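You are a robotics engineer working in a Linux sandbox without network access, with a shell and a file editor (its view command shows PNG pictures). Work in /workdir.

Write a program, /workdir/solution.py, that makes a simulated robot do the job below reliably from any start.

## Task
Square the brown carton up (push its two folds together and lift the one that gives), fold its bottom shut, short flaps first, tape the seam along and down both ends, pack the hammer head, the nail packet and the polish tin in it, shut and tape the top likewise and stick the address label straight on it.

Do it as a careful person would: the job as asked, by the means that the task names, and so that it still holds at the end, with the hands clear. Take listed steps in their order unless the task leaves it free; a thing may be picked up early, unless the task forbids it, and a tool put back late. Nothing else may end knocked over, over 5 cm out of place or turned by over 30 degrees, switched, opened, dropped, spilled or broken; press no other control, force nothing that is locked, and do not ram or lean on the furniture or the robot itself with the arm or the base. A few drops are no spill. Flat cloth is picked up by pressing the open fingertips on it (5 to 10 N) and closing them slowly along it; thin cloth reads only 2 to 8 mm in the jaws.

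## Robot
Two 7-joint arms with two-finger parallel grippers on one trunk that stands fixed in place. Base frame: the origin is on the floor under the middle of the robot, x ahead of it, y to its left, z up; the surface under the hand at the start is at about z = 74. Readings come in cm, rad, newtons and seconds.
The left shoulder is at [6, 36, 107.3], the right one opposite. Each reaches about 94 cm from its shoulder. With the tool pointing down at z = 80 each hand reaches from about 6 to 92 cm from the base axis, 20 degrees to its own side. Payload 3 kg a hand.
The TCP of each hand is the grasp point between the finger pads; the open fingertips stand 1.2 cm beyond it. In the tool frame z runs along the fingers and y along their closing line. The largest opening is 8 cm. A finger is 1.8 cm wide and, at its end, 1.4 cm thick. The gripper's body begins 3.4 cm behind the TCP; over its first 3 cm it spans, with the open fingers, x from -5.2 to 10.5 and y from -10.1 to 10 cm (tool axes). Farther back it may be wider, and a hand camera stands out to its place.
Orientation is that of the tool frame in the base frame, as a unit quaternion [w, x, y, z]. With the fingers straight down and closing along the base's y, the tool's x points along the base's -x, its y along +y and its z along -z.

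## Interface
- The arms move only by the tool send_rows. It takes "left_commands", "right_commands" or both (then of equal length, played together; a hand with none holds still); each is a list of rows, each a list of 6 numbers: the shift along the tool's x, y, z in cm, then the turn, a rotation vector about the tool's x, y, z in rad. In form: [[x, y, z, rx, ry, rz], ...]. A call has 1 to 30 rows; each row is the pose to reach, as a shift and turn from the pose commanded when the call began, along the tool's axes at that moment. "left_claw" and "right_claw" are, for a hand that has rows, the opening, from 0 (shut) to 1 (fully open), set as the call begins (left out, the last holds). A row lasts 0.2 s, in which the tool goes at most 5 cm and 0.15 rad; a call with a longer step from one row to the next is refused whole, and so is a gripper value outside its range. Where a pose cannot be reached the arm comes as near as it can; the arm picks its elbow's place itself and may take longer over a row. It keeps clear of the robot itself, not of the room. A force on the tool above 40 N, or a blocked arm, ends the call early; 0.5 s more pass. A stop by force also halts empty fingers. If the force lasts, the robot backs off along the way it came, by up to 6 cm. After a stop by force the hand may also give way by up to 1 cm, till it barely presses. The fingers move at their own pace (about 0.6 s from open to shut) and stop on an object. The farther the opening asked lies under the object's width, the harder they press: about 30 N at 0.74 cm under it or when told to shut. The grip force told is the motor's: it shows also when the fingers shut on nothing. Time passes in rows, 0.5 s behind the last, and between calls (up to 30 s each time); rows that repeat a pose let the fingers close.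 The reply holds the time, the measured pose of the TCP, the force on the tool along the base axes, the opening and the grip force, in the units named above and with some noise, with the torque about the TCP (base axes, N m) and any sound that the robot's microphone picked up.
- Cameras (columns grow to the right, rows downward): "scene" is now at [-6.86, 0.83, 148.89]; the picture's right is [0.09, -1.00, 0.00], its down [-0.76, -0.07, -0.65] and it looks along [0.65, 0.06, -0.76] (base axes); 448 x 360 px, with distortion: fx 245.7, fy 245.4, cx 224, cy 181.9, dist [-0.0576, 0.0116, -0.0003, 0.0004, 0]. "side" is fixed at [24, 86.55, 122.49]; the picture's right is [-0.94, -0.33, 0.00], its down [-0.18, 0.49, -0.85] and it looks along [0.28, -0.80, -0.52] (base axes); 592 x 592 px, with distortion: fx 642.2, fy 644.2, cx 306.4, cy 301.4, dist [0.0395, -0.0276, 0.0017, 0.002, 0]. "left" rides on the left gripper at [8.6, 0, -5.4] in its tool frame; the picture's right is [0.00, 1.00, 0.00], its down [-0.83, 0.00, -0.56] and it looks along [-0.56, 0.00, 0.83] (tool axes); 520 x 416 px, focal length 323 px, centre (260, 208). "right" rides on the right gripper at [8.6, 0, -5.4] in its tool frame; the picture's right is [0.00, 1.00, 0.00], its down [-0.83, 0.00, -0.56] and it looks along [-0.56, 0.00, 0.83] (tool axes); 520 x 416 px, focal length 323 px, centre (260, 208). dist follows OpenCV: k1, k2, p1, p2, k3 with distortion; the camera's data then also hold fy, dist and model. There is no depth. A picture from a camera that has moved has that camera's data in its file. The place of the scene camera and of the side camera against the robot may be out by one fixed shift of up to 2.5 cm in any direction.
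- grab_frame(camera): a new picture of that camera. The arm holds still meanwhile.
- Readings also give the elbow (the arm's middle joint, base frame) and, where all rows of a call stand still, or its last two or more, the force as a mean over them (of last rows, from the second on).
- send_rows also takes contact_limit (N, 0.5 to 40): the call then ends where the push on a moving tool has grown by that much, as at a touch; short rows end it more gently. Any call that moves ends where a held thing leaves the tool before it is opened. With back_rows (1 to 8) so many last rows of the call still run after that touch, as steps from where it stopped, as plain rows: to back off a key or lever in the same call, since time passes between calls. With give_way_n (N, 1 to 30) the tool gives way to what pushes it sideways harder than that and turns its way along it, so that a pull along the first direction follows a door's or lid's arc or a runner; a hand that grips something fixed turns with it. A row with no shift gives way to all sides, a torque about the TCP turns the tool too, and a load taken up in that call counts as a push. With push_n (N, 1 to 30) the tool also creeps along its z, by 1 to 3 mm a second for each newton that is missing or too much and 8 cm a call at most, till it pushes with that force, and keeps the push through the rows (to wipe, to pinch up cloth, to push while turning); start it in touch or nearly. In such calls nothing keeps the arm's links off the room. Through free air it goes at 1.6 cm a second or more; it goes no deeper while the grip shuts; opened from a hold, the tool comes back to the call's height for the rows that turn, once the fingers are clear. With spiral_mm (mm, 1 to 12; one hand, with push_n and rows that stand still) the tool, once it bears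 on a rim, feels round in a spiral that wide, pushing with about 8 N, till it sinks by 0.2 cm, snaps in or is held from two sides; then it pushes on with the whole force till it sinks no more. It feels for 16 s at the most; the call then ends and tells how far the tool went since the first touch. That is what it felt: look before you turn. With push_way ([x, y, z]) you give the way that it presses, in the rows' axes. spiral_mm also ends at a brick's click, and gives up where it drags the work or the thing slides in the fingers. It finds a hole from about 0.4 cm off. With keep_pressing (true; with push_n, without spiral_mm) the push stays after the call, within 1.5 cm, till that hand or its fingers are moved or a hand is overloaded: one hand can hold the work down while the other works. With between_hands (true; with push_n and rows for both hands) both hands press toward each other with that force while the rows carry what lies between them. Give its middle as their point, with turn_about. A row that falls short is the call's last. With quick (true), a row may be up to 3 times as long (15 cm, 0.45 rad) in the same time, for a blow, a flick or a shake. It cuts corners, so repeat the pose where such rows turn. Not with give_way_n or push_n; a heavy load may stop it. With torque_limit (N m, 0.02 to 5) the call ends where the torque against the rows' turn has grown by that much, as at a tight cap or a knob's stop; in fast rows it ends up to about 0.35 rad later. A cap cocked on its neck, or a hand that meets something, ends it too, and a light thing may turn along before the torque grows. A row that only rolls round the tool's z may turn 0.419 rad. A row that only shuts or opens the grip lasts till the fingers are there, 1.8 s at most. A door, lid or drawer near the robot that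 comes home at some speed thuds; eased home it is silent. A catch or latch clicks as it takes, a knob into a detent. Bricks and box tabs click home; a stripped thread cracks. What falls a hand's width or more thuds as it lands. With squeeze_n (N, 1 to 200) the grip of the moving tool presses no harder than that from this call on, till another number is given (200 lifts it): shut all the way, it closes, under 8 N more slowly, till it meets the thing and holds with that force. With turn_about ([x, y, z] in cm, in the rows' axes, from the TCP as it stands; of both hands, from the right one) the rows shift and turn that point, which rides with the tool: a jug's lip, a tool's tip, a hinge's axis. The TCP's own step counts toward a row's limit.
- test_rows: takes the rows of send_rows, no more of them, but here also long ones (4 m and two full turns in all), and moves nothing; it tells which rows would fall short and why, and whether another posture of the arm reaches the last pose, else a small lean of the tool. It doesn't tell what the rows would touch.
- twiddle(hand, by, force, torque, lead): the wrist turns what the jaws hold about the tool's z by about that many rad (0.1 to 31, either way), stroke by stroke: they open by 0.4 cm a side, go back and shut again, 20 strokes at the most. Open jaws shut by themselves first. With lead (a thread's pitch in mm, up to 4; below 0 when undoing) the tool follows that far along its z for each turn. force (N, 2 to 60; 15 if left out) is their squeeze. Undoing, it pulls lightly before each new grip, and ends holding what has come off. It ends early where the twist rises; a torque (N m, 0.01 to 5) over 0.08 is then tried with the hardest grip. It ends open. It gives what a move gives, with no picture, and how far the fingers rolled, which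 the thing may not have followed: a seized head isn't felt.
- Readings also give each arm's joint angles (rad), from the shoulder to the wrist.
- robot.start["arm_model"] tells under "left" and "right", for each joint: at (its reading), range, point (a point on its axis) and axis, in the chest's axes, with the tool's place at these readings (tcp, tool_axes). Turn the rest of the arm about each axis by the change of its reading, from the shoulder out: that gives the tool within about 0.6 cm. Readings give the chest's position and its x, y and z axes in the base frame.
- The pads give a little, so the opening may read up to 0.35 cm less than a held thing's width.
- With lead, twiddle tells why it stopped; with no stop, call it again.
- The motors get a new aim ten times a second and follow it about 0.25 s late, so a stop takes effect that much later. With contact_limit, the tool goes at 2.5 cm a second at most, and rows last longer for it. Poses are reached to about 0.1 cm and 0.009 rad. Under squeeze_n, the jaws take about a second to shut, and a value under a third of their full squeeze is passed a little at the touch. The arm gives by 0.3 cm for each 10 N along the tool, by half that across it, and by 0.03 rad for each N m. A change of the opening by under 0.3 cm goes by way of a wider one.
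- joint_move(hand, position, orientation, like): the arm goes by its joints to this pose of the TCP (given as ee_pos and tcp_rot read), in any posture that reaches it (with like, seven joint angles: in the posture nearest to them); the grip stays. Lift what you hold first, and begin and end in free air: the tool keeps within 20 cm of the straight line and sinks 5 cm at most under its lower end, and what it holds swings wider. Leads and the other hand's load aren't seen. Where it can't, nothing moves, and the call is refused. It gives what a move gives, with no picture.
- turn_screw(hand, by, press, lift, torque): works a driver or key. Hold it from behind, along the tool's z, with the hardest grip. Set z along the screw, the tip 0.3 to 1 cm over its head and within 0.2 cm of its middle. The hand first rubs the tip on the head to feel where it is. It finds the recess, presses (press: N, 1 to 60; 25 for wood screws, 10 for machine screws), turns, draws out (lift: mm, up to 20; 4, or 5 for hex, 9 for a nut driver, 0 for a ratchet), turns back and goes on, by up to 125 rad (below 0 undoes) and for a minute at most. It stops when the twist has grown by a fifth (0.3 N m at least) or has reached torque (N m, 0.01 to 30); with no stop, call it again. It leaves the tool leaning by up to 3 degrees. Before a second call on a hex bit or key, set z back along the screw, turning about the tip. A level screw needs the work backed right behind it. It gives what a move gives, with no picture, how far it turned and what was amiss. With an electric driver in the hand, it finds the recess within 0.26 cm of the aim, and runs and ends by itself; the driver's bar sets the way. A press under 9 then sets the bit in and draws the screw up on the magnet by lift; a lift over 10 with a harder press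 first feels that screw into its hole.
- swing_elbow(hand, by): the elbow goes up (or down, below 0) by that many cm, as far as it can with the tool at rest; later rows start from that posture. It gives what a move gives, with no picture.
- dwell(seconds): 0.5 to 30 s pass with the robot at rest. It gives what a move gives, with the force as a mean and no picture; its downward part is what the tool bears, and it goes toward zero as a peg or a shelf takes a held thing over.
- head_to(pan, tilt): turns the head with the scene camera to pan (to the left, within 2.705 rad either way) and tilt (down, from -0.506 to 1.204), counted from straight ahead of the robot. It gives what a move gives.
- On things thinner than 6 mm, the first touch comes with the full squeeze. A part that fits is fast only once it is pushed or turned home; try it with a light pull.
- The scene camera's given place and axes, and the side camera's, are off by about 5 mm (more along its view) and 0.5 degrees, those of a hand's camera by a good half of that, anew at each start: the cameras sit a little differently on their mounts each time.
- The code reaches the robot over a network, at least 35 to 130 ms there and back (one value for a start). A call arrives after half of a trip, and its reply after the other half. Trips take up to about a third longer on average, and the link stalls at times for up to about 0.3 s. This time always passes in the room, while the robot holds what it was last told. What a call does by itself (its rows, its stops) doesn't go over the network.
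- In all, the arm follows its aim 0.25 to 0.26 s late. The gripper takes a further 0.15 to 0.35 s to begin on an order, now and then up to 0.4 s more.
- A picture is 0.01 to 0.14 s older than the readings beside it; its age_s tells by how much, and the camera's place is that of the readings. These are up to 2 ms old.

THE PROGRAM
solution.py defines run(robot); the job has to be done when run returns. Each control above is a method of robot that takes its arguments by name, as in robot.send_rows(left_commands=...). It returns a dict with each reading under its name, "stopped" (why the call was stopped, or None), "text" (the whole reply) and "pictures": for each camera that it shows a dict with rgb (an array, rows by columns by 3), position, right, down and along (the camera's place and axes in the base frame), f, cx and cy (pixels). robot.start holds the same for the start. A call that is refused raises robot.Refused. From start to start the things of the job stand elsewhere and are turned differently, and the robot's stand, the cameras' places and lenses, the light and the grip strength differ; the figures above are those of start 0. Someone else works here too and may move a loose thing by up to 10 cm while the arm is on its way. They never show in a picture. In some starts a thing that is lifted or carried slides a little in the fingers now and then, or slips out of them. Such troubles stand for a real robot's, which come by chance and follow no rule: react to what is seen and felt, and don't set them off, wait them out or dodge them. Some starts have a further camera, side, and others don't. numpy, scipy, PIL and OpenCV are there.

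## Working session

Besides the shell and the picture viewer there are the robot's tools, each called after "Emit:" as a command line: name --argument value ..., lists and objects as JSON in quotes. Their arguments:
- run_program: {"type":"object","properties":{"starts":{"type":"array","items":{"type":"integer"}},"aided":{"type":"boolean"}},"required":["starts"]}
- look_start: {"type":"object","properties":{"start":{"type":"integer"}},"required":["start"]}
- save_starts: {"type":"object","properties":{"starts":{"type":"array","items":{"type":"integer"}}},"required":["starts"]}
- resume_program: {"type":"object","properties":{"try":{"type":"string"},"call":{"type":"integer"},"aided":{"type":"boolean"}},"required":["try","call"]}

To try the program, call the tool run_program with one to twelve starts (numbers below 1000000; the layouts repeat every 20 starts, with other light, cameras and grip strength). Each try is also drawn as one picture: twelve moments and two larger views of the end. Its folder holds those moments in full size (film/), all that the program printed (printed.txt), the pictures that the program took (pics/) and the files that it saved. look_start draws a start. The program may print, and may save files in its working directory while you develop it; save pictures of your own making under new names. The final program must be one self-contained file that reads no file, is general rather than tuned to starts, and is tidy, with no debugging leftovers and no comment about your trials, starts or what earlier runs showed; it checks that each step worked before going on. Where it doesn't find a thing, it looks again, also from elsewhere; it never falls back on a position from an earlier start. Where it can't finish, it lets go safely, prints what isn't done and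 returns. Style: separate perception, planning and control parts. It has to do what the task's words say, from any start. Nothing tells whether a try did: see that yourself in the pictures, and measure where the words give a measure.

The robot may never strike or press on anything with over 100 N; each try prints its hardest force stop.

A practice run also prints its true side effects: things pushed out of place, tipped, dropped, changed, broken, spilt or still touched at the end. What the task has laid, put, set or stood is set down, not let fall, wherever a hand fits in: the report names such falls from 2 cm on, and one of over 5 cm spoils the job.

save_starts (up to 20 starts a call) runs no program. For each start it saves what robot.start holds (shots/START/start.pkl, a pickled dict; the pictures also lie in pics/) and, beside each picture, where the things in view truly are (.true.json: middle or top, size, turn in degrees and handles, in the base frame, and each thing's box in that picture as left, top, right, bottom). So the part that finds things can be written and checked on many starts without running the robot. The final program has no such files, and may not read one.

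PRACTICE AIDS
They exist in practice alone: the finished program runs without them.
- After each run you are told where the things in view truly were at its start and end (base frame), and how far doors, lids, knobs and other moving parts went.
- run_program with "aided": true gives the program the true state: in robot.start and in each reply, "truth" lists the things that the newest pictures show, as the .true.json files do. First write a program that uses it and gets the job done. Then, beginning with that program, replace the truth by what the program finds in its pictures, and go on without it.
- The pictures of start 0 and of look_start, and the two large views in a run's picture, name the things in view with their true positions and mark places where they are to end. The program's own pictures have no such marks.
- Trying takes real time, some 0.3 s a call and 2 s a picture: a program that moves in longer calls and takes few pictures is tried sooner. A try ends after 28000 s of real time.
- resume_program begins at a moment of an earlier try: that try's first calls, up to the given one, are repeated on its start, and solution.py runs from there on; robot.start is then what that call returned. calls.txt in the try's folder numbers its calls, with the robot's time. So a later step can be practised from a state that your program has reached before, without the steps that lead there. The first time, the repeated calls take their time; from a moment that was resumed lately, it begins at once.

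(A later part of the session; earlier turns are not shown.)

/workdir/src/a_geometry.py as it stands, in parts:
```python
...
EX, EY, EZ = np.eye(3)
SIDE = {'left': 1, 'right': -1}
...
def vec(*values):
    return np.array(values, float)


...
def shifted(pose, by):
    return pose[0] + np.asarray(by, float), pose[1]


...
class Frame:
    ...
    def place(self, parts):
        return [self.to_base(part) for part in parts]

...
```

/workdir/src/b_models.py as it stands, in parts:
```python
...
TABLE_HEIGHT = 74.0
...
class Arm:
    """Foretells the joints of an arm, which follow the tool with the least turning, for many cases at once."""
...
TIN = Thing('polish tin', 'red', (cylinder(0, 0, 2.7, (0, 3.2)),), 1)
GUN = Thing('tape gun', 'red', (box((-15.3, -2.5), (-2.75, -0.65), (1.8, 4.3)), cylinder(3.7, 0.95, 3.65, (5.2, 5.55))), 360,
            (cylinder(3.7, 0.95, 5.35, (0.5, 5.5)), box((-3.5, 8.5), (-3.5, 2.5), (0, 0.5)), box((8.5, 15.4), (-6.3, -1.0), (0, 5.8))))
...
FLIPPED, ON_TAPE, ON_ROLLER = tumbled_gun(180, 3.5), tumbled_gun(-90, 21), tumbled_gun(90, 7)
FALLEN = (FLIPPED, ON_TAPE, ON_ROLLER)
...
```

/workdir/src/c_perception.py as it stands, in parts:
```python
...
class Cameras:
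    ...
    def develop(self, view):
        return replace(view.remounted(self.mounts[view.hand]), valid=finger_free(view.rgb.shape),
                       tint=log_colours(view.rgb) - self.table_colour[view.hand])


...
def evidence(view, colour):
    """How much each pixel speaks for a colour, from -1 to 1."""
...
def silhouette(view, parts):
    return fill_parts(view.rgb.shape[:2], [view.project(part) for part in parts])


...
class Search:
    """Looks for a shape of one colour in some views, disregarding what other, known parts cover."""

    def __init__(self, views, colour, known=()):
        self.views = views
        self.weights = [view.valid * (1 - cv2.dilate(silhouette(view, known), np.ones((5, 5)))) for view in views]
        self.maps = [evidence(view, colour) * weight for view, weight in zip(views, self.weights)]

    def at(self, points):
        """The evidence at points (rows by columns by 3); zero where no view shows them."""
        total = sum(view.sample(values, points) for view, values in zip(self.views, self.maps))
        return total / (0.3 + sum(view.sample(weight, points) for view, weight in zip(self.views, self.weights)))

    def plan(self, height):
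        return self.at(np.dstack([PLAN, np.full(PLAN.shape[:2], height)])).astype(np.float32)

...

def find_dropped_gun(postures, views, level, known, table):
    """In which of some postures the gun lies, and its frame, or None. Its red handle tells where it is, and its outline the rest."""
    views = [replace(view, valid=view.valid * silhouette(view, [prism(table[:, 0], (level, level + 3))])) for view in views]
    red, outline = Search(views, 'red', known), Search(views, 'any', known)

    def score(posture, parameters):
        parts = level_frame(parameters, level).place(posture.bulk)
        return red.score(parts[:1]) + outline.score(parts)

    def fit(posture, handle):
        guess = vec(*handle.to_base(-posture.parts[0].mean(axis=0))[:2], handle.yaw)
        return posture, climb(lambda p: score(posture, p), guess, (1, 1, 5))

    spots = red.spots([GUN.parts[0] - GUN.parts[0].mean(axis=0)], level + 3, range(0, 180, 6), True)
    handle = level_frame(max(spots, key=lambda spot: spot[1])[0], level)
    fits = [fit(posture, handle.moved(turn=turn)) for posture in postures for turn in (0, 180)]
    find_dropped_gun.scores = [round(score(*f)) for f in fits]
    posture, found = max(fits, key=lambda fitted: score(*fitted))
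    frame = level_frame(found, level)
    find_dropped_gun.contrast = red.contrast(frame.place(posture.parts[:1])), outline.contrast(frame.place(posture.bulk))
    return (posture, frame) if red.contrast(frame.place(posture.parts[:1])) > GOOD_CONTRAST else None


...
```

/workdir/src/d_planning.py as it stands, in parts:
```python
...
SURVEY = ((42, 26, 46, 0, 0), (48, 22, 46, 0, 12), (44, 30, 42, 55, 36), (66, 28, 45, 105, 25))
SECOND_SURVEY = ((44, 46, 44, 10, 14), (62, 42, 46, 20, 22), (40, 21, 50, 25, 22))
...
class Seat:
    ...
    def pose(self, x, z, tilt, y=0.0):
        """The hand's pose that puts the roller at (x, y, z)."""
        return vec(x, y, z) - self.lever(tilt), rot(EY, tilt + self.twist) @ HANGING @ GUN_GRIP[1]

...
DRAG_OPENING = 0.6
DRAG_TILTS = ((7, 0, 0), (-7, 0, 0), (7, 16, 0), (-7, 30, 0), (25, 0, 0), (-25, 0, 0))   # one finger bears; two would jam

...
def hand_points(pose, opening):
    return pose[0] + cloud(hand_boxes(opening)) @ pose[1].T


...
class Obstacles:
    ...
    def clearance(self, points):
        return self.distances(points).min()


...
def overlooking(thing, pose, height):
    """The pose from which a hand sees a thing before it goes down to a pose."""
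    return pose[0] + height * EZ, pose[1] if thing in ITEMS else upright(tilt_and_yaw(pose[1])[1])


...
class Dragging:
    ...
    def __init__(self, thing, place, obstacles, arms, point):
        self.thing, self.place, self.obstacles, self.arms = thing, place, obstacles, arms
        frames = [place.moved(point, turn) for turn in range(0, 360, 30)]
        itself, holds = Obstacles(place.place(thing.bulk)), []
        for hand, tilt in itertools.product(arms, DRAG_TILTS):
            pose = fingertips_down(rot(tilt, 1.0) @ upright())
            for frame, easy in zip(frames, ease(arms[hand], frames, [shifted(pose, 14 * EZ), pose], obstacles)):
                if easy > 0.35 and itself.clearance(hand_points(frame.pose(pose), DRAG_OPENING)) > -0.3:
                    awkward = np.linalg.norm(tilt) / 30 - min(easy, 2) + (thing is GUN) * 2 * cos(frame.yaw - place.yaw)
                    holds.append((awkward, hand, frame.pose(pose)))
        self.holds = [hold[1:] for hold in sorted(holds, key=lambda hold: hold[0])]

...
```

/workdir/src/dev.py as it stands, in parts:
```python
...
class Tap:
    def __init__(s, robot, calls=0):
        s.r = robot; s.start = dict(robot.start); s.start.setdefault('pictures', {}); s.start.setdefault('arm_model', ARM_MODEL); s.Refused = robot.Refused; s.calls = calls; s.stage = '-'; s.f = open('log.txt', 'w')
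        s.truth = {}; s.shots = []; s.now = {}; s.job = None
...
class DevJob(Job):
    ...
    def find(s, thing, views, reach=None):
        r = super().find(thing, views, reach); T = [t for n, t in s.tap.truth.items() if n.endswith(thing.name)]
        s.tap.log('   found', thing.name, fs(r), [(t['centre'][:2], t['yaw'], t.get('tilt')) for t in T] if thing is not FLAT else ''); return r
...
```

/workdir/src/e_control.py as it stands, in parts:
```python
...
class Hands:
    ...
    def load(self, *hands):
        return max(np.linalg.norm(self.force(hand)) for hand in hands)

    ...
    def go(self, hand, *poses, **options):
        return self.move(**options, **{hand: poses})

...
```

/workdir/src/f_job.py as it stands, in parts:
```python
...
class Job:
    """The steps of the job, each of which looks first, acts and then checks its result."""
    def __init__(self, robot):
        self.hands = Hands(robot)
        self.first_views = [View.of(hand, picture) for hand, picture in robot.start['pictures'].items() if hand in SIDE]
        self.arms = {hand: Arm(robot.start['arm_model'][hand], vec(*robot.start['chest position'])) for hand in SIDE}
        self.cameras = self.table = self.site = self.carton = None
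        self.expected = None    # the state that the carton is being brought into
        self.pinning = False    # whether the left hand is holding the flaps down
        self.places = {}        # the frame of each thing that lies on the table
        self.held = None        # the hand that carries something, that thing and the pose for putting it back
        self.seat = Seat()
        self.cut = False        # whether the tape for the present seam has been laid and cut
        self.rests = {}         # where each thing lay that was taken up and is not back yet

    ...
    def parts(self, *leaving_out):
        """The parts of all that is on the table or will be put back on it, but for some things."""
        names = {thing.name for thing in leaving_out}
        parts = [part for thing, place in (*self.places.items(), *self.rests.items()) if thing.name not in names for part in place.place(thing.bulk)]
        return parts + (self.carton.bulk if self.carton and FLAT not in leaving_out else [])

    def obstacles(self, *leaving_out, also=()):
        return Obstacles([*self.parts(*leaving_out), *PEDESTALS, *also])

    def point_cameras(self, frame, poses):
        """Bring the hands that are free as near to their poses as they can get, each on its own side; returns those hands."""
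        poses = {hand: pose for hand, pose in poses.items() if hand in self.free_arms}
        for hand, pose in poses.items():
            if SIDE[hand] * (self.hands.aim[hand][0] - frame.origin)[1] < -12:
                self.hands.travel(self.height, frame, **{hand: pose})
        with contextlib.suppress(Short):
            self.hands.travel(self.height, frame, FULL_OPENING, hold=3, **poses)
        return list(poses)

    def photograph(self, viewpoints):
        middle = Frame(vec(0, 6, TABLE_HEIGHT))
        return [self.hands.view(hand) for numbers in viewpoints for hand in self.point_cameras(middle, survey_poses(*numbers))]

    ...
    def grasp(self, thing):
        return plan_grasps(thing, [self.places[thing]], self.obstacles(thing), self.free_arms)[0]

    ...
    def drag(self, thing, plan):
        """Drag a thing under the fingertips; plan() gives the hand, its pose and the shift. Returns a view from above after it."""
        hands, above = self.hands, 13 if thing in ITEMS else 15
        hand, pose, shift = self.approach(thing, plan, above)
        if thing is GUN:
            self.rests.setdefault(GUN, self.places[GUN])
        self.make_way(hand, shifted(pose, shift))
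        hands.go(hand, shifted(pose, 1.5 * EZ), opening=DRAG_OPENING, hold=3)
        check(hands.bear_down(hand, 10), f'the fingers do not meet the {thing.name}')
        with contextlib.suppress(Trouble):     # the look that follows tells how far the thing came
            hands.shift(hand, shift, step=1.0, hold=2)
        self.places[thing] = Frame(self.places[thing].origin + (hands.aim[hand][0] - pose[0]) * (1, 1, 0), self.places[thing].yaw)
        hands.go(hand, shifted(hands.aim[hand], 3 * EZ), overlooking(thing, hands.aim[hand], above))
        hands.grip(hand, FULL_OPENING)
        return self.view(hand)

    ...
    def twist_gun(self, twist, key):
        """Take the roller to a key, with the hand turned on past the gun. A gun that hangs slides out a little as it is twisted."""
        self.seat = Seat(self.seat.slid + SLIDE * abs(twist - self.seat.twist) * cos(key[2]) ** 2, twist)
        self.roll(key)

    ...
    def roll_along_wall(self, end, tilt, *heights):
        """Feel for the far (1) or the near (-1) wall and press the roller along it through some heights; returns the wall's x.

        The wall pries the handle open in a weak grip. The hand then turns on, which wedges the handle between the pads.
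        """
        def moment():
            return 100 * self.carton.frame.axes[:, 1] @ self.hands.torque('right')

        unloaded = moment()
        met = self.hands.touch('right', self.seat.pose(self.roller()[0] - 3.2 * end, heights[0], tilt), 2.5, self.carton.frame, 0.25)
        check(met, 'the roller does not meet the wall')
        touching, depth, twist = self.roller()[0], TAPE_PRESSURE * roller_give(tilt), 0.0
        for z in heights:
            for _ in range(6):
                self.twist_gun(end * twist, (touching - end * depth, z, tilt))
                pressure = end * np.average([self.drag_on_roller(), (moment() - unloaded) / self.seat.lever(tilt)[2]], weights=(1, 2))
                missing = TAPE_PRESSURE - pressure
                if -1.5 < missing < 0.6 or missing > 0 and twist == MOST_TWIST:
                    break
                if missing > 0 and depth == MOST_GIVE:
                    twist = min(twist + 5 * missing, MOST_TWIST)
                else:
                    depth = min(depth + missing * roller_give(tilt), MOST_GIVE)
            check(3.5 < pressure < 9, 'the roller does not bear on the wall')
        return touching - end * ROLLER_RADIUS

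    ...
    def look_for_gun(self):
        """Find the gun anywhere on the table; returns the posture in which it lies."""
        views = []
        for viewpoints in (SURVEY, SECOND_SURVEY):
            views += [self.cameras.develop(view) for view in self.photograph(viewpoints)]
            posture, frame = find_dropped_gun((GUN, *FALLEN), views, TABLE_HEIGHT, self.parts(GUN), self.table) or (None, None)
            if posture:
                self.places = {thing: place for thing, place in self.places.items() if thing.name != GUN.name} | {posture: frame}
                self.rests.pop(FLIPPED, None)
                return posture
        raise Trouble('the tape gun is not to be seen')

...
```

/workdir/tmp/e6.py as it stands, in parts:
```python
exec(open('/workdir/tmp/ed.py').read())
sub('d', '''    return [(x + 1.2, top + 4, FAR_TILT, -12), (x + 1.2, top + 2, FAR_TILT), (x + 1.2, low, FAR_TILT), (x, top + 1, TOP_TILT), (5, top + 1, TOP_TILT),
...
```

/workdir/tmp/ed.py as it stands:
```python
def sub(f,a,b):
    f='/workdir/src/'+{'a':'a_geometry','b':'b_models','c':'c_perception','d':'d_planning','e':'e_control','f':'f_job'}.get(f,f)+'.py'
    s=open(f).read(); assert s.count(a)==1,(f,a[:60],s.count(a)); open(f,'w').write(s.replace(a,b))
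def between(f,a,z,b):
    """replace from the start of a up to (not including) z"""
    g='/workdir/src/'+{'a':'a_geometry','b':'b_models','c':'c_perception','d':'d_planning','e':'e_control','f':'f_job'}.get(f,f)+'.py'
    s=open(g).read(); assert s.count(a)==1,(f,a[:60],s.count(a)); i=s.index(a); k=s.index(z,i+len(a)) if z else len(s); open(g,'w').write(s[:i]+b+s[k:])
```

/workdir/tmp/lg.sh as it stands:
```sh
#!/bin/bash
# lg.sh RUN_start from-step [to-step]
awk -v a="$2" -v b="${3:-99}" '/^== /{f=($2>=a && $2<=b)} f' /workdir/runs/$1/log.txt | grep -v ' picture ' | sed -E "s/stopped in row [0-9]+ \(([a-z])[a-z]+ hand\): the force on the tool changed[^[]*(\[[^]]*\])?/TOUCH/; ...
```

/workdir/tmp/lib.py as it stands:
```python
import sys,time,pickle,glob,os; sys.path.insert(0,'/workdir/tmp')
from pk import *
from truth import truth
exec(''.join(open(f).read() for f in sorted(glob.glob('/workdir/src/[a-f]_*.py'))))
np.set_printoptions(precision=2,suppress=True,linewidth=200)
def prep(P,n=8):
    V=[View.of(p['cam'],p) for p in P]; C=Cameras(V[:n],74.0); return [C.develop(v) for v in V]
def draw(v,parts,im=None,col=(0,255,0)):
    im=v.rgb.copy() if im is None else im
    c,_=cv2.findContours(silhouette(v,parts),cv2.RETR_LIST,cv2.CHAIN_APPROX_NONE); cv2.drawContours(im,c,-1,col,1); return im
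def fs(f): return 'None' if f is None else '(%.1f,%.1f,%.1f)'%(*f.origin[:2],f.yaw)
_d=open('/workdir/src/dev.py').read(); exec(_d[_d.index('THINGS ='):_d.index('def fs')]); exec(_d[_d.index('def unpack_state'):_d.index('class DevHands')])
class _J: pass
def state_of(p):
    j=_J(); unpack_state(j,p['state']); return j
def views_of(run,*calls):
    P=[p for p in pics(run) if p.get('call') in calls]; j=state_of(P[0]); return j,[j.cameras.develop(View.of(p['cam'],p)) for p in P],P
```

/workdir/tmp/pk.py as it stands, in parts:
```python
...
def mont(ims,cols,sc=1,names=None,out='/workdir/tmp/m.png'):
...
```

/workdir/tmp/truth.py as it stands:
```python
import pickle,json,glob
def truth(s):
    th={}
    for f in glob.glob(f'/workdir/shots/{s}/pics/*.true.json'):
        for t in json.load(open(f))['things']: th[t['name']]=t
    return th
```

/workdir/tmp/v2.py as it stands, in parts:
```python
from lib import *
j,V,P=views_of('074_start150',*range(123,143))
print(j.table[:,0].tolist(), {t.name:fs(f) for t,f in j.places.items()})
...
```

View /workdir/tmp/m.png

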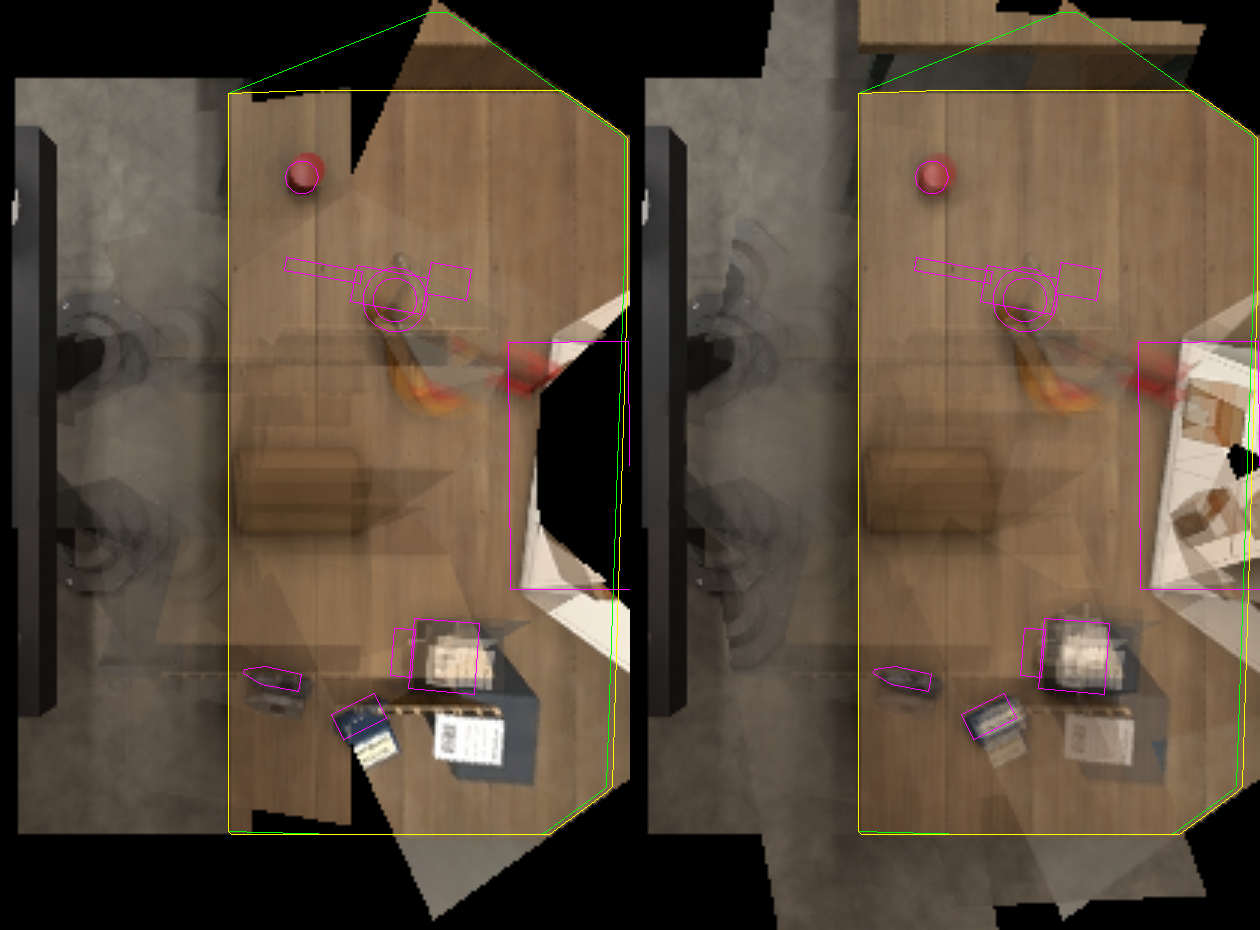

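```bash
cd /workdir; grep -B7 -A12 -m1 TROUBLE runs/074_start146/log.txt | grep -v picture | cut -c1-220; echo; grep -B7 -A12 -m1 TROUBLE runs/074_start152/log.txt | grep -v picture | cut -c1-220; echo; grep -B8 -A8 -m1 TROUBLE runs/074_start155/log.txt | grep -v picture| cut -c1-260
```

```text
14 s2 send   L[41.4 54.3 17.3] F[-0.7 0.6 0.5] T0.04 w8.00  
   found hammer head (42.6,55.4,115.2) [([42.8, 55.1], 115.0, 0)]
      near: hands 99.0 fixed 1.4
16 s2 send   L[41.1 54.7 5.9] F[-1. -0.9 0.4] T0.02 w0.62  
      near: hands 99.0 fixed 1.1
17 s2 send c  L[41.1 54.7 2.8] F[0.3 0.9 0.6] T0.02 w0.62  
   TROUBLE the fingers do not meet the hammer head ['square_up', 'lay_out', 'clear_away', 'clear_away', 'drag', 'check']
      near: hands 99.0 fixed 1.2
18 s2 send   L[41.6 55.  6.9] F[0.3 -0.3 0.5] T0.04 w0.62 R[64. -14.  42.4] F[-0.4 0. -0.2] T0.07 w8.01  
19 s2 send   L[42.3 56.9 17.6] F[0.1 0.1 -0.4] T0.03 w7.99  
   found hammer head (44.8,63.1,111.5) [([44.9, 63.3], 115.0, 0)]
21 s2 send   L[43.3 62.5 17.4] F[-0.5 -0.4 0.3] T0.02 w7.99  
   found hammer head (44.7,63.5,114.7) [([44.9, 63.3], 115.0, 0)]
23 s2 send   L[43.2 63.  5.9] F[0.1 -0.6 0.4] T0.05 w0.72  
      near: hands 99.0 fixed 0.7
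24 s2 send c  L[43.4 62.9 4.4] F[0. 1. 0.5] T0.01 w0.72 stopped in row 8 (left hand): the force on the tool changed by as much as was asked; the commanded pose now lies on the row's line, as far along as the tool got ["s
      near: hands 99.0 fixed 1.2

   found nail packet (40.5,43.7,98.2) [([40.6, 43.8], -82.0, 0)]
23 s2 send   R[41.2 -39.3 18. ] F[0.3 -0.8 0.4] T0.02 w8.01  
   found polish tin (42.1,-38.9,-0.8) [([42.2, -39.0], -160.0, 0)]
25 s2 send   R[41.1 -38.9  6.5] F[-0.1 -0.1 0.3] T0.03 w0.57  
26 s2 send c  R[41. -39.  3.5] F[-0.8 -0.5 -0.2] T0.01 w0.57  
   TROUBLE the fingers do not meet the polish tin ['square_up', 'lay_out', 'clear_away', 'clear_away', 'drag', 'check']
27 s2 send   L[40.7 44.5 20.9] F[1.1 0.3 0.5] T0.07 w7.99 R[42.7 -38.8  7.1] F[0.8 -0.1 -0.1] T0.01 w0.57  
28 s2 send   R[41.1 -38.9 18. ] F[-0.3 0.  0.5] T0.06 w7.94  
   found polish tin (43.6,-30.0,-1.8) [([43.6, -30.3], -158.0, 0)]
30 s2 send   R[42.5 -30.  17.9] F[-0.1 0.6 0.4] T0.02 w7.94  
   found polish tin (43.5,-30.2,5.4) [([43.6, -30.3], -158.0, 0)]
32 s2 send   R[42.5 -30.2  6.5] F[0.6 -0.3 0.3] T0.03 w0.70  
33 s2 send c  R[42.4 -30.2  5.1] F[0.1 0.4 0.5] T0.01 w0.70 stopped in row 8 (right hand): the force on the tool changed by as much as was asked; the commanded pose now lies on the row's line, as far along as the tool go
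34 s2 send   R[42.5 -30.2  5. ] F[-1.5 -1.2 9.6] T0.05 w0.53  
35 s2 send   R[42.5 -30.2  5. ] F[-2.8 -0.9 9.5] T0.05 w0.54  
36 s2 send   R[42.6 -45.1  5. ] F[0.5 1.5 8.4] T0.11 w0.61  

41 s2 send   R[44. -66.2 35. ] F[1. 0.2 0.1] T0.05 w7.99  
42 s2 send   L[48. -28.1  8.7] F[-0.6 0.6 0.4] T0.00 w0.50  
43 s2 send c  L[48.1 -28.  7. ] F[-0.1 0.2 -0.1] T0.05 w0.50 stopped in row 8 (left hand): the force on the tool changed by as much as was asked; the commanded pose now lies on the row's line, as far along as the tool got ["stopped in row 8 (left hand): the fo
44 s2 send   L[48.1 -28.  7. ] F[-0.5 0.6 4. ] T0.06 w0.51  
45 s2 send   L[48.1 -28.  7. ] F[-1.8 2.6 6.9] T0.16 w0.55  
46 s2 send   L[50.7 -32.2  7. ] F[-1.  2.4 6.3] T0.15 w0.56  
47 s2 send   L[50.5 -32.1 19.3] F[0.8 1.1 -0.3] T0.02 w0.52  ['left hand out of reach, approached as far as the arm can: row 4 (row 4: the arm is stretched; short by 2.4 cm and 0.07 rad)']
48 s2 send   L[50.3 -32.1 19.4] F[0.6 0.3 0.8] T0.05 w0.52  ['left hand out of reach, approached as far as the arm can: row 1 (row 1: the arm is stretched; short by 2.1 cm and 0.052 rad)']
   TROUBLE an arm fell short ['square_up', 'lay_out', 'clear_away', 'drag', 'go', 'move', 'move']
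49 s2 send   L[49.9 -32.  23.2] F[-0.3 -0.5 -0.4] T0.03 w0.52 R[43.9 -66.2 39. ] F[-0.1 -0.1 0.7] T0.02 w7.99  
50 s2 send   L[50. -29.6 23.8] F[-0.3 0. -0.4] T0.05 w0.52 LIM[1.  1.4 0.4 0.1 -0.5 1.7 -1.8]  ['left hand out of reach, approached as far as the arm can: row 2 (row 2: joint 4 at its end (1 is at the shoulder); short by 2.9 cm and 0.122 rad)']
51 s2 send   L[50.1 -29.3 23.9] F[-0.2 0.3 0.4] T0.05 w0.52 LIM[1.  1.4 0.5 0.1 -0.5 1.7 -1.8]  ['left hand out of reach, approached as far as the arm can: row 1 (row 1: joint 4 at its end (1 is at the shoulder); short by 2.8 cm and 0.122 rad)']
52 s2 join   L[46. 32. 36.7] F[-0.5 -0.1 0. ] T0.01 w0.52 R[43.9 -66.2 39. ] F[0. -0.4 0.8] T0.03 w7.99  
53 s2 send   L[46.1 32. 36.6] F[-0.2 -0.2 -0.1] T0.03 w0.52  
54 s2 send   L[46. 32. 36.7] F[0.6 0.6 0.8] T0.06 w7.98 R[45.9 -20.1 36.6] F[-0.2 0.1 0.1] T0.04 w7.99  
```

```bash
cd /workdir; cat > tmp/e1.py <<'E'
exec(open('/workdir/tmp/ed.py').read())
sub('f',"            for _ in range(6):\n                self.twist_gun(end","            for _ in range(12):\n                self.twist_gun(end")
sub('c','''    """Looks for a shape of one colour in some views, disregarding what other, known parts cover."""

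    def __init__(self, views, colour, known=()):
        self.views = views
        self.weights = [view.valid * (1 - cv2.dilate(silhouette(view, known), np.ones((5, 5)))) for view in views]
        self.maps = [evidence(view, colour) * weight for view, weight in zip(views, self.weights)]
''','''    """Looks for a shape of one colour in some views. Known parts are disregarded; screens may hide the shape or lie behind it."""

    def __init__(self, views, colour, known=(), screens=()):
        self.views, self.weights, self.maps = views, [], []
        for view in views:
            values = evidence(view, colour)
            ignored = silhouette(view, known) | silhouette(view, screens) & (values < 0)
            self.weights.append(view.valid * (1 - cv2.dilate(ignored, np.ones((5, 5)))))
            self.maps.append(values * self.weights[-1])
''')
sub('c',"def find_dropped_gun(postures, views, level, known, table):","def find_dropped_gun(postures, views, level, known, known_red, table):")
sub('c',"red, outline = Search(views, 'red', known), Search(views, 'any', known)","red, outline = Search(views, 'red', known_red, known), Search(views, 'any', known)")
sub('f','''        views = []
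        for viewpoints in (SURVEY, SECOND_SURVEY):
            views += [self.cameras.develop(view) for view in self.photograph(viewpoints)]
            posture, frame = find_dropped_gun((GUN, *FALLEN), views, TABLE_HEIGHT, self.parts(GUN), self.table) or (None, None)
            if posture:
                self.places = {thing: place for thing, place in self.places.items() if thing.name != GUN.name} | {posture: frame}
                self.rests.pop(FLIPPED, None)
                return posture
''','''        views, others = [], [thing for thing in self.places if thing.name != GUN.name]
        for viewpoints in (SURVEY, SECOND_SURVEY):
            views += [self.cameras.develop(view) for view in self.photograph(viewpoints)]
            tin = self.places[TIN].place(TIN.bulk) if TIN in self.places else ()
            posture, frame = find_dropped_gun((GUN, *FALLEN), views, TABLE_HEIGHT, self.parts(GUN), tin, self.table) or (None, None)
            if posture:
                self.places = {thing: self.places[thing] for thing in others} | {posture: frame}
                self.rests.pop(FLIPPED, None)
                for thing in others:
                    self.find(thing, views, 14)
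                return posture
''')
sub('f','''        """Find the gun anywhere on the table; returns the posture in which it lies."""''','''        """Find the gun anywhere on the table, and the things that it may have knocked; returns the posture in which it lies."""''')
sub('f','''        hands.go(hand, shifted(hands.aim[hand], 3 * EZ), overlooking(thing, hands.aim[hand], above))
''','''        with contextlib.suppress(Short):
            hands.go(hand, shifted(hands.aim[hand], 3 * EZ), overlooking(thing, hands.aim[hand], above))
''')
E
python tmp/e1.py; cat > tmp/v3.py <<'E'
from lib import *
import sys
for run,calls in (('074_start150',range(123,134)),('074_start150',range(123,143))):
    j,V,P=views_of(run,*calls)
    job=Job.__new__(Job); job.__dict__.update(j.__dict__); job.expected=None
    t=time.time(); r=find_dropped_gun((GUN,*FALLEN),V,74,job.parts(GUN),job.places[TIN].place(TIN.bulk),job.table)
    print(r and ((GUN,*FALLEN).index(r[0]),fs(r[1])),find_dropped_gun.scores,find_dropped_gun.contrast,time.time()-t)
    job.places={t:f for t,f in job.places.items() if t is not GUN}|{r[0]:r[1]}
    for th in list(job.places):
        if th.name!=GUN.name:
            b=fs(job.places[th]); t=time.time(); print(th.name,b,fs(job.find(th,V,14)),round(time.time()-t,1))
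print(P[-1]['truth'].keys()); print([ (n,t['centre'],t['yaw']) for p in P for n,t in p['truth'].items() if 'leaf' in n][-1:])
pickle.dump(0,open('/dev/null','wb'))
import json
S=pickle.load(open('/workdir/shots/10/start.pkl','rb')); job.arms={h:Arm(S['arm_model'][h],vec(*S['chest position'])) for h in SIDE}; job.pinning=False
po=r[0]
print('grasp',job.grasp(po))
for pl in (plan_freeing,plan_turning):
    t=time.time(); x=pl(po,job.places[po],job.obstacles(GUN),job.table,job.arms); print(pl.__name__,x and (x[0],x[1][0],x[1][1][:,2],x[2]),time.time()-t)
E
cd tmp; python v3.py
```

```text
(1, '(79.8,-8.5,-161.0)') [2804, 5395, 2824, 15918, 2661, 7187, 2576, 9147] (np.float64(1.080342286309535), np.float64(1.3885048864581644)) 2.9392380714416504
leaflet (94.9,7.7,-0.4) (98.6,7.3,7.2) 0.5
label feeder (83.8,39.3,4.6) (83.8,39.3,4.3) 1.5
polish tin (60.3,-40.4,1.0) (60.2,-40.4,3.1) 0.4
nail packet (69.8,49.4,154.2) (69.9,49.5,154.1) 0.9
hammer head (55.3,42.9,-168.7) (56.1,43.3,-167.3) 1.4
(1, '(79.8,-8.5,-161.1)') [4378, 8769, 4490, 23163, 4228, 10034, 4134, 14319] (np.float64(1.1199136002780923), np.float64(1.372888928648475)) 5.1126158237457275
leaflet (94.9,7.7,-0.4) (98.6,7.0,7.4) 0.7
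label feeder (83.8,39.3,4.6) (83.8,39.3,4.0) 2.3
polish tin (60.3,-40.4,1.0) (60.2,-40.2,3.0) 0.7
nail packet (69.8,49.4,154.2) (70.0,49.5,153.3) 1.2
hammer head (55.3,42.9,-168.7) (56.0,43.2,-168.2) 1.8
dict_keys(['brown carton', 'hammer head', 'brown carton inside', 'nail packet', 'polish tin', 'address label', 'brown carton back bottom flap', 'brown carton left bottom flap', 'brown carton front bottom flap', 'brown carton left wall', 'brown carton back wall', 'brown carton right bottom flap', 'brown carton right wall', 'brown carton left top flap', 'brown carton back top flap', 'brown carton front top flap'])
[]
grasp None
plan_freeing ('right', array([80.78, -9.74, 81.24]), array([ 0.3 , -0.02, -0.95]), array([-8.69, -2.33,  0.  ])) 4.502367973327637
plan_turning None 0.8217747211456299
```

```bash
cd /workdir; cat build.py | head -50; python build.py dev tries=5 last=6 from=074_start150:6
```

```text
"""python build.py final | dev [tries=N] [last=K] [from=RUN:STEP]"""
import sys, glob, pickle
src = ''.join(open(f).read() for f in sorted(glob.glob('/workdir/src/[a-f]_*.py')))
if sys.argv[1] == 'dev':
    o = dict(a.split('=') for a in sys.argv[2:]); R = None
    if 'from' in o:
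        run, step = o['from'].split(':'); R = pickle.load(open(glob.glob('/workdir/runs/%s*' % run)[0] + '/states.pkl', 'rb'))[int(step)]
        print('resume', glob.glob('/workdir/runs/%s*' % run)[0].split('/')[-1], 'call', R['call'])
    src += '\nARM_MODEL = %r\n' % pickle.load(open('/workdir/shots/0/start.pkl', 'rb'))['arm_model']
    src += open('/workdir/src/dev.py').read() + '\nDROPS, JOINTS, TRIES, LAST, RESUME, FILM = %s, %s, %s, %s, %r, %r\n' % (o.get('drops', 0), o.get('joints', 0), o.get('tries', 1), o.get('last', 99), R, (o.get('film', '').split(','), int(o.get('rows', 8)), o.get('cam', 'scene')))
open('/workdir/solution.py', 'w').write(src); compile(src, 'solution.py', 'exec')
resume 074_start150 call 95
```

Emit:
resume_program --try "074_start150" --call 95 --aided true

```text
start 150: the program ran to its end; ended at 530 s after 86 calls; force stops 0; side effects: none; picture: runs/075_start150/film.png
truly, at the start (base frame, cm): brown carton middle [61.7, 11.2, 74.2], turned -67.0 degrees; hammer head middle [55.9, 28.3, 75.5], turned -169.0 degrees; brown carton inside top [58.0, 9.7, 81.3], turned -67.0 degrees; nail packet middle [64.5, 40.1, 75.4], turned 154.0 degrees; polish tin middle [60.2, -40.2, 75.6], turned -24.0 degrees; address label middle [80.0, 39.1, 81.5], turned -85.0 degrees; brown carton back bottom flap middle [59.6, -4.8, 75.1], turned to 0.0 degrees (shut 90.0, open 0.0); brown carton right bottom flap middle [61.1, -7.5, 74.4], turned to -0.0 degrees (shut 90.0, open 0.0); label feeder middle [83.8, 39.4, 77.7], turned -85.0 degrees; brown carton back wall middle [67.1, -1.7, 75.1], turned to 178.0 degrees (shut 90.0, open 0.0); brown carton left top flap middle [67.7, 17.0, 74.8], turned to 0.0 degrees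 (shut 90.0, open 0.0); brown carton left wall middle [60.5, 14.0, 74.8], turned to 2.0 degrees (shut 90.0, open 0.0); brown carton right wall middle [68.3, -4.5, 74.4], turned to 2.0 degrees (shut 90.0, open 0.0); brown carton front bottom flap middle [54.2, 8.1, 74.2], turned to 0.0 degrees (shut 90.0, open 0.0); brown carton left bottom flap middle [53.4, 11.0, 74.8], turned to 0.0 degrees (shut 90.0, open 0.0); brown carton front top flap middle [69.2, 14.4, 74.2], turned to 0.0 degrees (shut 90.0, open 0.0)
truly, at the end (base frame, cm): brown carton middle [59.2, 4.6, 85.6], turned 1.0 degrees; hammer head middle [56.0, 43.1, 75.5], turned -169.0 degrees; brown carton inside top [59.1, 11.8, 89.6], turned 1.0 degrees; nail packet middle [69.9, 49.5, 75.4], turned 154.0 degrees; polish tin middle [60.2, -40.2, 75.6], turned -24.0 degrees; address label middle [80.0, 39.1, 81.5], turned -85.0 degrees; brown carton back bottom flap middle [59.7, 16.1, 92.3], turned to 53.3 degrees (shut 90.0, open 0.0); brown carton right bottom flap middle [66.1, 12.0, 89.5], turned to 95.3 degrees (shut 90.0, open 0.0); brown carton back wall middle [59.6, 18.9, 85.6], turned to 92.8 degrees (shut 90.0, open 0.0); brown carton front bottom flap middle [59.2, 7.4, 92.3], turned to 53.3 degrees (shut 90.0, open 0.0); brown carton left bottom flap middle [52.8, 11.5, 89.5], turned to 95.8 degrees (shut 90.0, open 0.0); brown carton right wall middle [69.6, 12.0, 85.6], turned to 87.2 degrees (shut 90.0, open 0.0); brown carton left wall middle [49.2, 11.6, 85.6], turned to 87.2 degrees (shut 90.0, open 0.0); brown carton back top flap middle [59.6, 18.9, 77.5], turned to 1.1 degrees (shut 90.0, open 0.0); brown carton right top flap middle [69.6, 11.9, 77.9], turned to -0.0 degrees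 (shut 90.0, open 0.0); brown carton front top flap middle [59.2, 4.6, 77.5], turned to -0.0 degrees (shut 90.0, open 0.0)
truly, parts that move: brown carton back bottom flap turns from 90 (shut) to 0 (open) degrees: 0 at the start, -0.1 to 90.5 on the way, 53.3 at the end; brown carton right bottom flap turns from 90 (shut) to 0 (open) degrees: -0 at the start, -0 to 157.2 on the way, 95.3 at the end; brown carton back wall turns from 90 (shut) to 0 (open) degrees: 178 at the start, 45 to 178 on the way, 92.8 at the end; brown carton left top flap turns from 90 (shut) to 0 (open) degrees: 0 at the start, 0 to 0 on the way, 0 at the end; brown carton left wall turns from 90 (shut) to 0 (open) degrees: 2 at the start, 2 to 135 on the way, 87.2 at the end; brown carton right wall turns from 90 (shut) to 0 (open) degrees: 2 at the start, 2 to 135 on the way, 87.2 at the end; brown carton front bottom flap turns from 90 (shut) to 0 (open) degrees: 0 at the start, 0 to 90.5 on the way, 53.3 at the end; brown carton left bottom flap turns from 90 (shut) to 0 (open) degrees: 0 at the start, 0 to 157.9 on the way, 95.8 at the end
call 116 Trying to shut and tape the bottom: a move was stopped (stopped in row 27 (right hand): the held thing left the tool; the commanded pose is now the measured one).
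call 133 Trying to shut and tape the bottom: no hand gets at the tape gun.
call 149 Trying to shut and tape the bottom: no hand gets at the tape gun.
call 165 Trying to shut and tape the bottom: no hand gets at the tape gun.
call 181 shut and tape the bottom no hand gets at the tape gun
```

```bash
cd /workdir; W=230 tmp/lg.sh 075_start150 6 | sed -n '22,60p'
```

```text
113 s6 L[-7.2 1.6 17.6] F[-2.7 -1.5 17.1] T0.20 w6.35 R[ 6.6 -35.3 2.2] F[-1.2 -0.9 -0.1] T0.13 w2.19 
114 s6 L[-7.2 1.6 17.6] F[-2.5 -0.7 17.5] T0.19 w6.35 R[-0.3 -34.9 29.4] F[0.7 0.4 -3.6] T0.28 w2.19 
115 s6 swin L[-7.2 1.6 17.6] F[-1.8 -0.1 15.6] T0.20 w6.35 R[-0.3 -34.9 29.4] F[-0.5 -0.5 -3.7] T0.28 w2.19 ['right hand out of reach, approached as far as the arm can: row 1']
116 s6 L[-7.2 1.7 17.7] F[-1.4 0.1 14.9] T0.17 w6.36 R[15.8 -5.3 37.5] F[-0.4 2.6 -0.8] T0.08 w0.00 stopped in row 27 (right hand): the held thing left the tool; the commanded pose is now the measured one ['thud', 'stopped in row 
 TROUBLE a move was stopped (stopped in row 27 (right hand): the held thing left the tool; the commanded pose is now the measured one) ['shut_and_tape', 'run_gun', 'tape_far_end', 'tape_far_end', 'roll', 'go', 'move', 'move']
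117 s6 L[-7.8 1.9 20.8] F[0.4 -0.4 -0.4] T0.02 w6.37 R[16. -9.7 38.6] F[0.4 -0. -0.5] T0.04 w0.00 
118 s6 L[-5.1 15.8 32.5] F[0.1 -0. 0.1] T0.03 w7.98 R[ 7.4 -16.3 32.9] F[-0.8 -0.9 0.2] T0.06 w7.95 
119 s6 L[-5.1 15.8 32.7] F[0.2 0.3 0.1] T0.03 w7.98 R[ 7.4 -16.3 32.8] F[0.3 0.3 0.8] T0.01 w7.95 
 carton (59.2,11.9,-0.8) [90 90 90] true (59.4,11.8,-1.6) bbf=53 btf=1 bw=93 fbf=53 ftf=-0 lbf=96 ltf=0 lw=87 rbf=95 rw=87
122 s6 L[-13.4 19.7 36.6] F[-0. 0.4 -0.4] T0.01 w7.98 R[-12.6 -32.1 36.7] F[-0.6 -0.3 -0.2] T0.04 w7.95 
125 s6 L[-5.5 15.9 37.6] F[0. -0.2 -0.3] T0.04 w7.98 R[-4.9 -27.9 37.7] F[0.3 0. 0.1] T0.04 w7.95 
128 s6 L[-10.4 16.8 36.9] F[-0.4 -0.1 0.6] T0.02 w7.98 R[-9.7 -28.8 36.8] F[0.3 0.7 0. ] T0.02 w7.95 
131 s6 L[4.7 14.9 38.2] F[-0.1 0.8 -0.3] T0.02 w7.98 R[ 5. -26.6 38.3] F[-0.3 0.9 -0.8] T0.03 w7.95 
 found leaflet (95.0,7.9,-0.4) []
 found label feeder (83.8,39.3,4.9) []
 found polish tin (60.2,-40.3,2.8) [([60.2, -40.2], -24.0, 0)]
 found nail packet (70.0,49.5,154.0) [([69.9, 49.5], 154.0, 0)]
 found hammer head (56.0,43.3,-167.4) [([56.0, 43.1], -169.0, 0)]
 GUN (2, '(88.7,-2.2,-102.0)') [3152, 7320, 3592, 6566, 3643, 8310, 3467, 7260] [1.42, 0.84] true [87.3, 2.2, 78.9] -114.0 90
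 TROUBLE no hand gets at the tape gun ['<lambda>', 'recover', 'right_gun', 'push_gun', 'approach', 'check']
134 s6 L[4.5 14.3 42.3] F[-0.8 -0.4 -1. ] T0.04 w7.98 R[ 5. -25.9 42.2] F[-0.8 0.3 0.6] T0.02 w7.95 
135 s6 L[-5.3 14.4 32.9] F[-0.1 0.2 -0.1] T0.02 w7.98 R[ 9.6 -16.5 32.9] F[-0.6 -0.1 0.1] T0.05 w7.95 
 carton (59.2,11.8,-0.5) [90 90 90] true (59.4,11.8,-1.6) bbf=53 btf=1 bw=93 fbf=53 ftf=-0 lbf=96 ltf=0 lw=87 rbf=95 rtf=-0 rw=87
138 s6 L[-13.4 20. 36.7] F[-0.9 -0.6 0.3] T0.08 w7.98 R[-12.8 -31.9 36.7] F[1.3 -0.6 1. ] T0.04 w7.95 
141 s6 L[-5.4 16.2 37.7] F[0.1 0.6 -0.1] T0.05 w7.98 R[-5.2 -27.8 37.7] F[-0.5 -0.1 -0.5] T0.00 w7.95 
144 s6 L[-10.3 16.9 36.9] F[0.7 -0.8 1.3] T0.02 w7.98 R[-9.8 -28.9 36.9] F[-0.1 0.5 -0.4] T0.04 w7.95 
147 s6 L[4.7 14.8 38.2] F[0. -0.1 -0.4] T0.04 w7.98 R[ 4.9 -26.5 38.2] F[0.1 -0.2 0. ] T0.02 w7.95 
 found leaflet (95.0,8.0,-0.5) []
 found label feeder (83.8,39.4,4.9) []
 found polish tin (60.2,-40.3,7.0) [([60.2, -40.2], -24.0, 0)]
 found nail packet (70.0,49.5,153.4) [([69.9, 49.5], 154.0, 0)]
 found hammer head (56.0,43.3,-167.5) [([56.0, 43.1], -169.0, 0)]
 GUN (2, '(88.2,-2.2,-103.8)') [3339, 7288, 3698, 6473, 3666, 8355, 3500, 7189] [1.46, 0.84] true [87.3, 2.2, 78.9] -114.0 90
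 TROUBLE no hand gets at the tape gun ['<lambda>', 'recover', 'right_gun', 'push_gun', 'approach', 'check']
150 s6 L[4.5 14.2 42.2] F[0.5 0. -0.3] T0.03 w7.98 R[ 4.9 -26. 42.1] F[0.3 -1.1 -0.3] T0.00 w7.95 
151 s6 L[-5.1 14.3 32.8] F[0. 0. -0.7] T0.02 w7.98 R[ 9.5 -16.6 32.9] F[-0.8 -0.3 0.4] T0.04 w7.95 
 carton (59.2,11.8,-0.7) [90 90 90] true (59.4,11.8,-1.6) bbf=53 btf=1 bw=93 fbf=53 ftf=-0 lbf=96 ltf=0 lw=87 rbf=95 rtf=-0 rw=87
154 s6 L[-13.3 20. 36.7] F[-0.4 0.8 0.4] T0.02 w7.98 R[-12.6 -32. 36.8] F[0.6 -0.3 0.1] T0.04 w7.95 
157 s6 L[-5.5 16.3 37.8] F[-0.4 1.2 -0.1] T0.06 w7.98 R[-4.9 -27.9 37.7] F[-0.2 -0.1 0.8] T0.02 w7.95 
```

```bash
cd /workdir; for f in runs/0[5-7]*/log.txt; do grep -B1 "TROUBLE.*left the tool" $f | grep -v '^--' | paste - - | sed -E 's/^([0-9]+ s[0-9]+) send.*(R\[[^]]*\]).*stopped in row ([0-9]+) \((left|right).*TROUBLE.*\) \[(.*)/\1 \2 row \3 \4 \5/' | cut -c1-170 | sed "s|^|$(basename $(dirname $f)) |"; done; ls runs | grep -c '^0[5-7]'
```

```text
050_start5 92 s6 R[ 0.6 -31.  28.8] row 8 right 'shut_and_tape', 'shift', 'go', 'move']
055_start30 113 s6 R[ 7.4 -36.5 25.7] row 8 right 'run_gun', 'shift', 'go', 'move', 'move']
055_start30 154 s6 R[ 7.5 -36.7  4.9] row 22 right 'run_gun', 'put_back', 'go', 'move', 'move']
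060_start80 123 s6 R[-2.8 -23.  26.4] row 12 right 'free_hand', 'put_back', 'go', 'move', 'move']
060_start90 120 s6 R[ 6.8 -27.1 32.6] row 9 right 'run_gun', 'tape_far_end', 'roll', 'go', 'move', 'move']
064_start80 167 s6 R[ 5.2 -33.1 29.3] row 11 right 'run_gun', 'take_gun', 'travel', 'move', 'move']
066_start80 103 s6 R[-2.5 -30.7 24.8] row 8 right 'run_gun', 'take_gun', 'travel', 'move', 'move']
067_start107 117 s6 R[ 6.9 -21.  34.2] row 12 right 'run_gun', 'tape_far_end', 'roll', 'go', 'move', 'move']
067_start109 279 s13 R[ 0. -25.6 25.4] row 8 right 'run_gun', 'tape_far_end', 'roll', 'go', 'move', 'move']
067_start111 117 s6 R[-6.2 -33.7 29.4] row 11 right 'run_gun', 'take_gun', 'travel', 'move', 'move']
069_start44 18 s1 R[48.6 -18.9 26. ] row 10 right 'drop_practice', 'travel', 'move', 'move']
070_start139 248 s6 R[-8.5 -17.5 29.9] row 20 right '<lambda>', 'recover', 'right_gun', 'turn_gun_over', 'shift', 'go', 'move', 'move']
074_start142 103 s6 R[-0.8 -32.8 29.5] row 9 right 'shut_and_tape', 'run_gun', 'take_gun', 'travel', 'move', 'move']
074_start142 231 s10 send   L[-5.4 35. 14.9] F[0. -1.  0.1] T0.10 w0.00 stopped in row 7 (left hand): the held thing left the tool; the commanded pose is now the measured one ['stoppe
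074_start150 116 s6 R[16. -5.4 37.5] row 27 right 'shut_and_tape', 'run_gun', 'tape_far_end', 'tape_far_end', 'roll', 'go', 'move', 'move']
074_start152 166 s6 R[-6. -31.4 13.2] row 15 right '<lambda>', 'recover', 'let_go', 'free_hand', 'put_back', 'go', 'move', 'move']
074_start159 332 s13 R[-8.7 -35.6  4.3] row 21 right 'shut_and_tape', 'return_gun', 'put_back', 'go', 'move', 'move']
075_start150 116 s6 R[15.8 -5.3 37.5] row 27 right 'shut_and_tape', 'run_gun', 'tape_far_end', 'tape_far_end', 'roll', 'go', 'move', 'move']
107
```

```bash
cd /workdir; cat > tmp/e2.py <<'E'
exec(open('/workdir/tmp/ed.py').read())
sub('d',"DRAG_TILTS = ((7, 0, 0), (-7, 0, 0), (7, 16, 0), (-7, 30, 0), (25, 0, 0), (-25, 0, 0))   # one finger bears; two would jam",
"# The hand is always rolled a little, so that one finger bears; two would jam.\nDRAG_TILTS = ((7, 0, 0), (-7, 0, 0), (7, 16, 0), (-7, 30, 0), (25, 0, 0), (-25, 0, 0), (7, -30, 0), (40, 0, 0), (-40, 0, 0), (7, 50, 0), (-7, -50, 0))")
sub('d','''                if easy > 0.35 and itself.clearance(hand_points(frame.pose(pose), DRAG_OPENING)) > -0.3:
''','''                points = hand_points(frame.pose(pose), DRAG_OPENING)
                if easy > 0.35 and itself.clearance(points) > -0.3 and points[:, 2].min() > TABLE_HEIGHT + 0.8:
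''')
E
python tmp/e2.py; cat > tmp/v4.py <<'E'
from lib import *
import sys
run=sys.argv[1]; calls=range(int(sys.argv[2]),int(sys.argv[3])+1)
j,V,P=views_of(run,*calls)
job=Job.__new__(Job); job.__dict__.update(j.__dict__); job.expected=None; job.pinning=False
S=pickle.load(open('/workdir/shots/10/start.pkl','rb')); job.arms={h:Arm(S['arm_model'][h],vec(*S['chest position'])) for h in SIDE}
r=find_dropped_gun((GUN,*FALLEN),V,74,job.parts(GUN),job.places[TIN].place(TIN.bulk) if TIN in job.places else (),job.table)
print(r and ((GUN,*FALLEN).index(r[0]),fs(r[1])),find_dropped_gun.scores,find_dropped_gun.contrast)
ims=[v.rgb for v in V]
if r:
  ims=[draw(v,r[1].place(r[0].bulk)) for v in V]
  job.places={t:f for t,f in job.places.items() if t is not GUN}|{r[0]:r[1]}; po=r[0]
  if po in (GUN,FLIPPED): print('grasp',job.grasp(po))
  for pl in (plan_freeing,plan_turning if po in (GUN,FLIPPED) else plan_toppling):
    t=time.time(); x=pl(po,job.places[po],job.obstacles(GUN),job.table,job.arms); print(pl.__name__,x and (x[0],x[1][0],x[1][1][:,2],x[1][1][:,0],x[2]),time.time()-t)
mont(ims,4,0.7)
E
cd tmp; python v4.py 075_start150 123 133
```

```text
(2, '(88.7,-2.2,-102.0)') [3152, 7320, 3592, 6566, 3643, 8310, 3467, 7260] (np.float64(1.4170580708250666), np.float64(0.8353996693164149))
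plan_freeing None 10.239536046981812
plan_toppling None 0.9821207523345947
```

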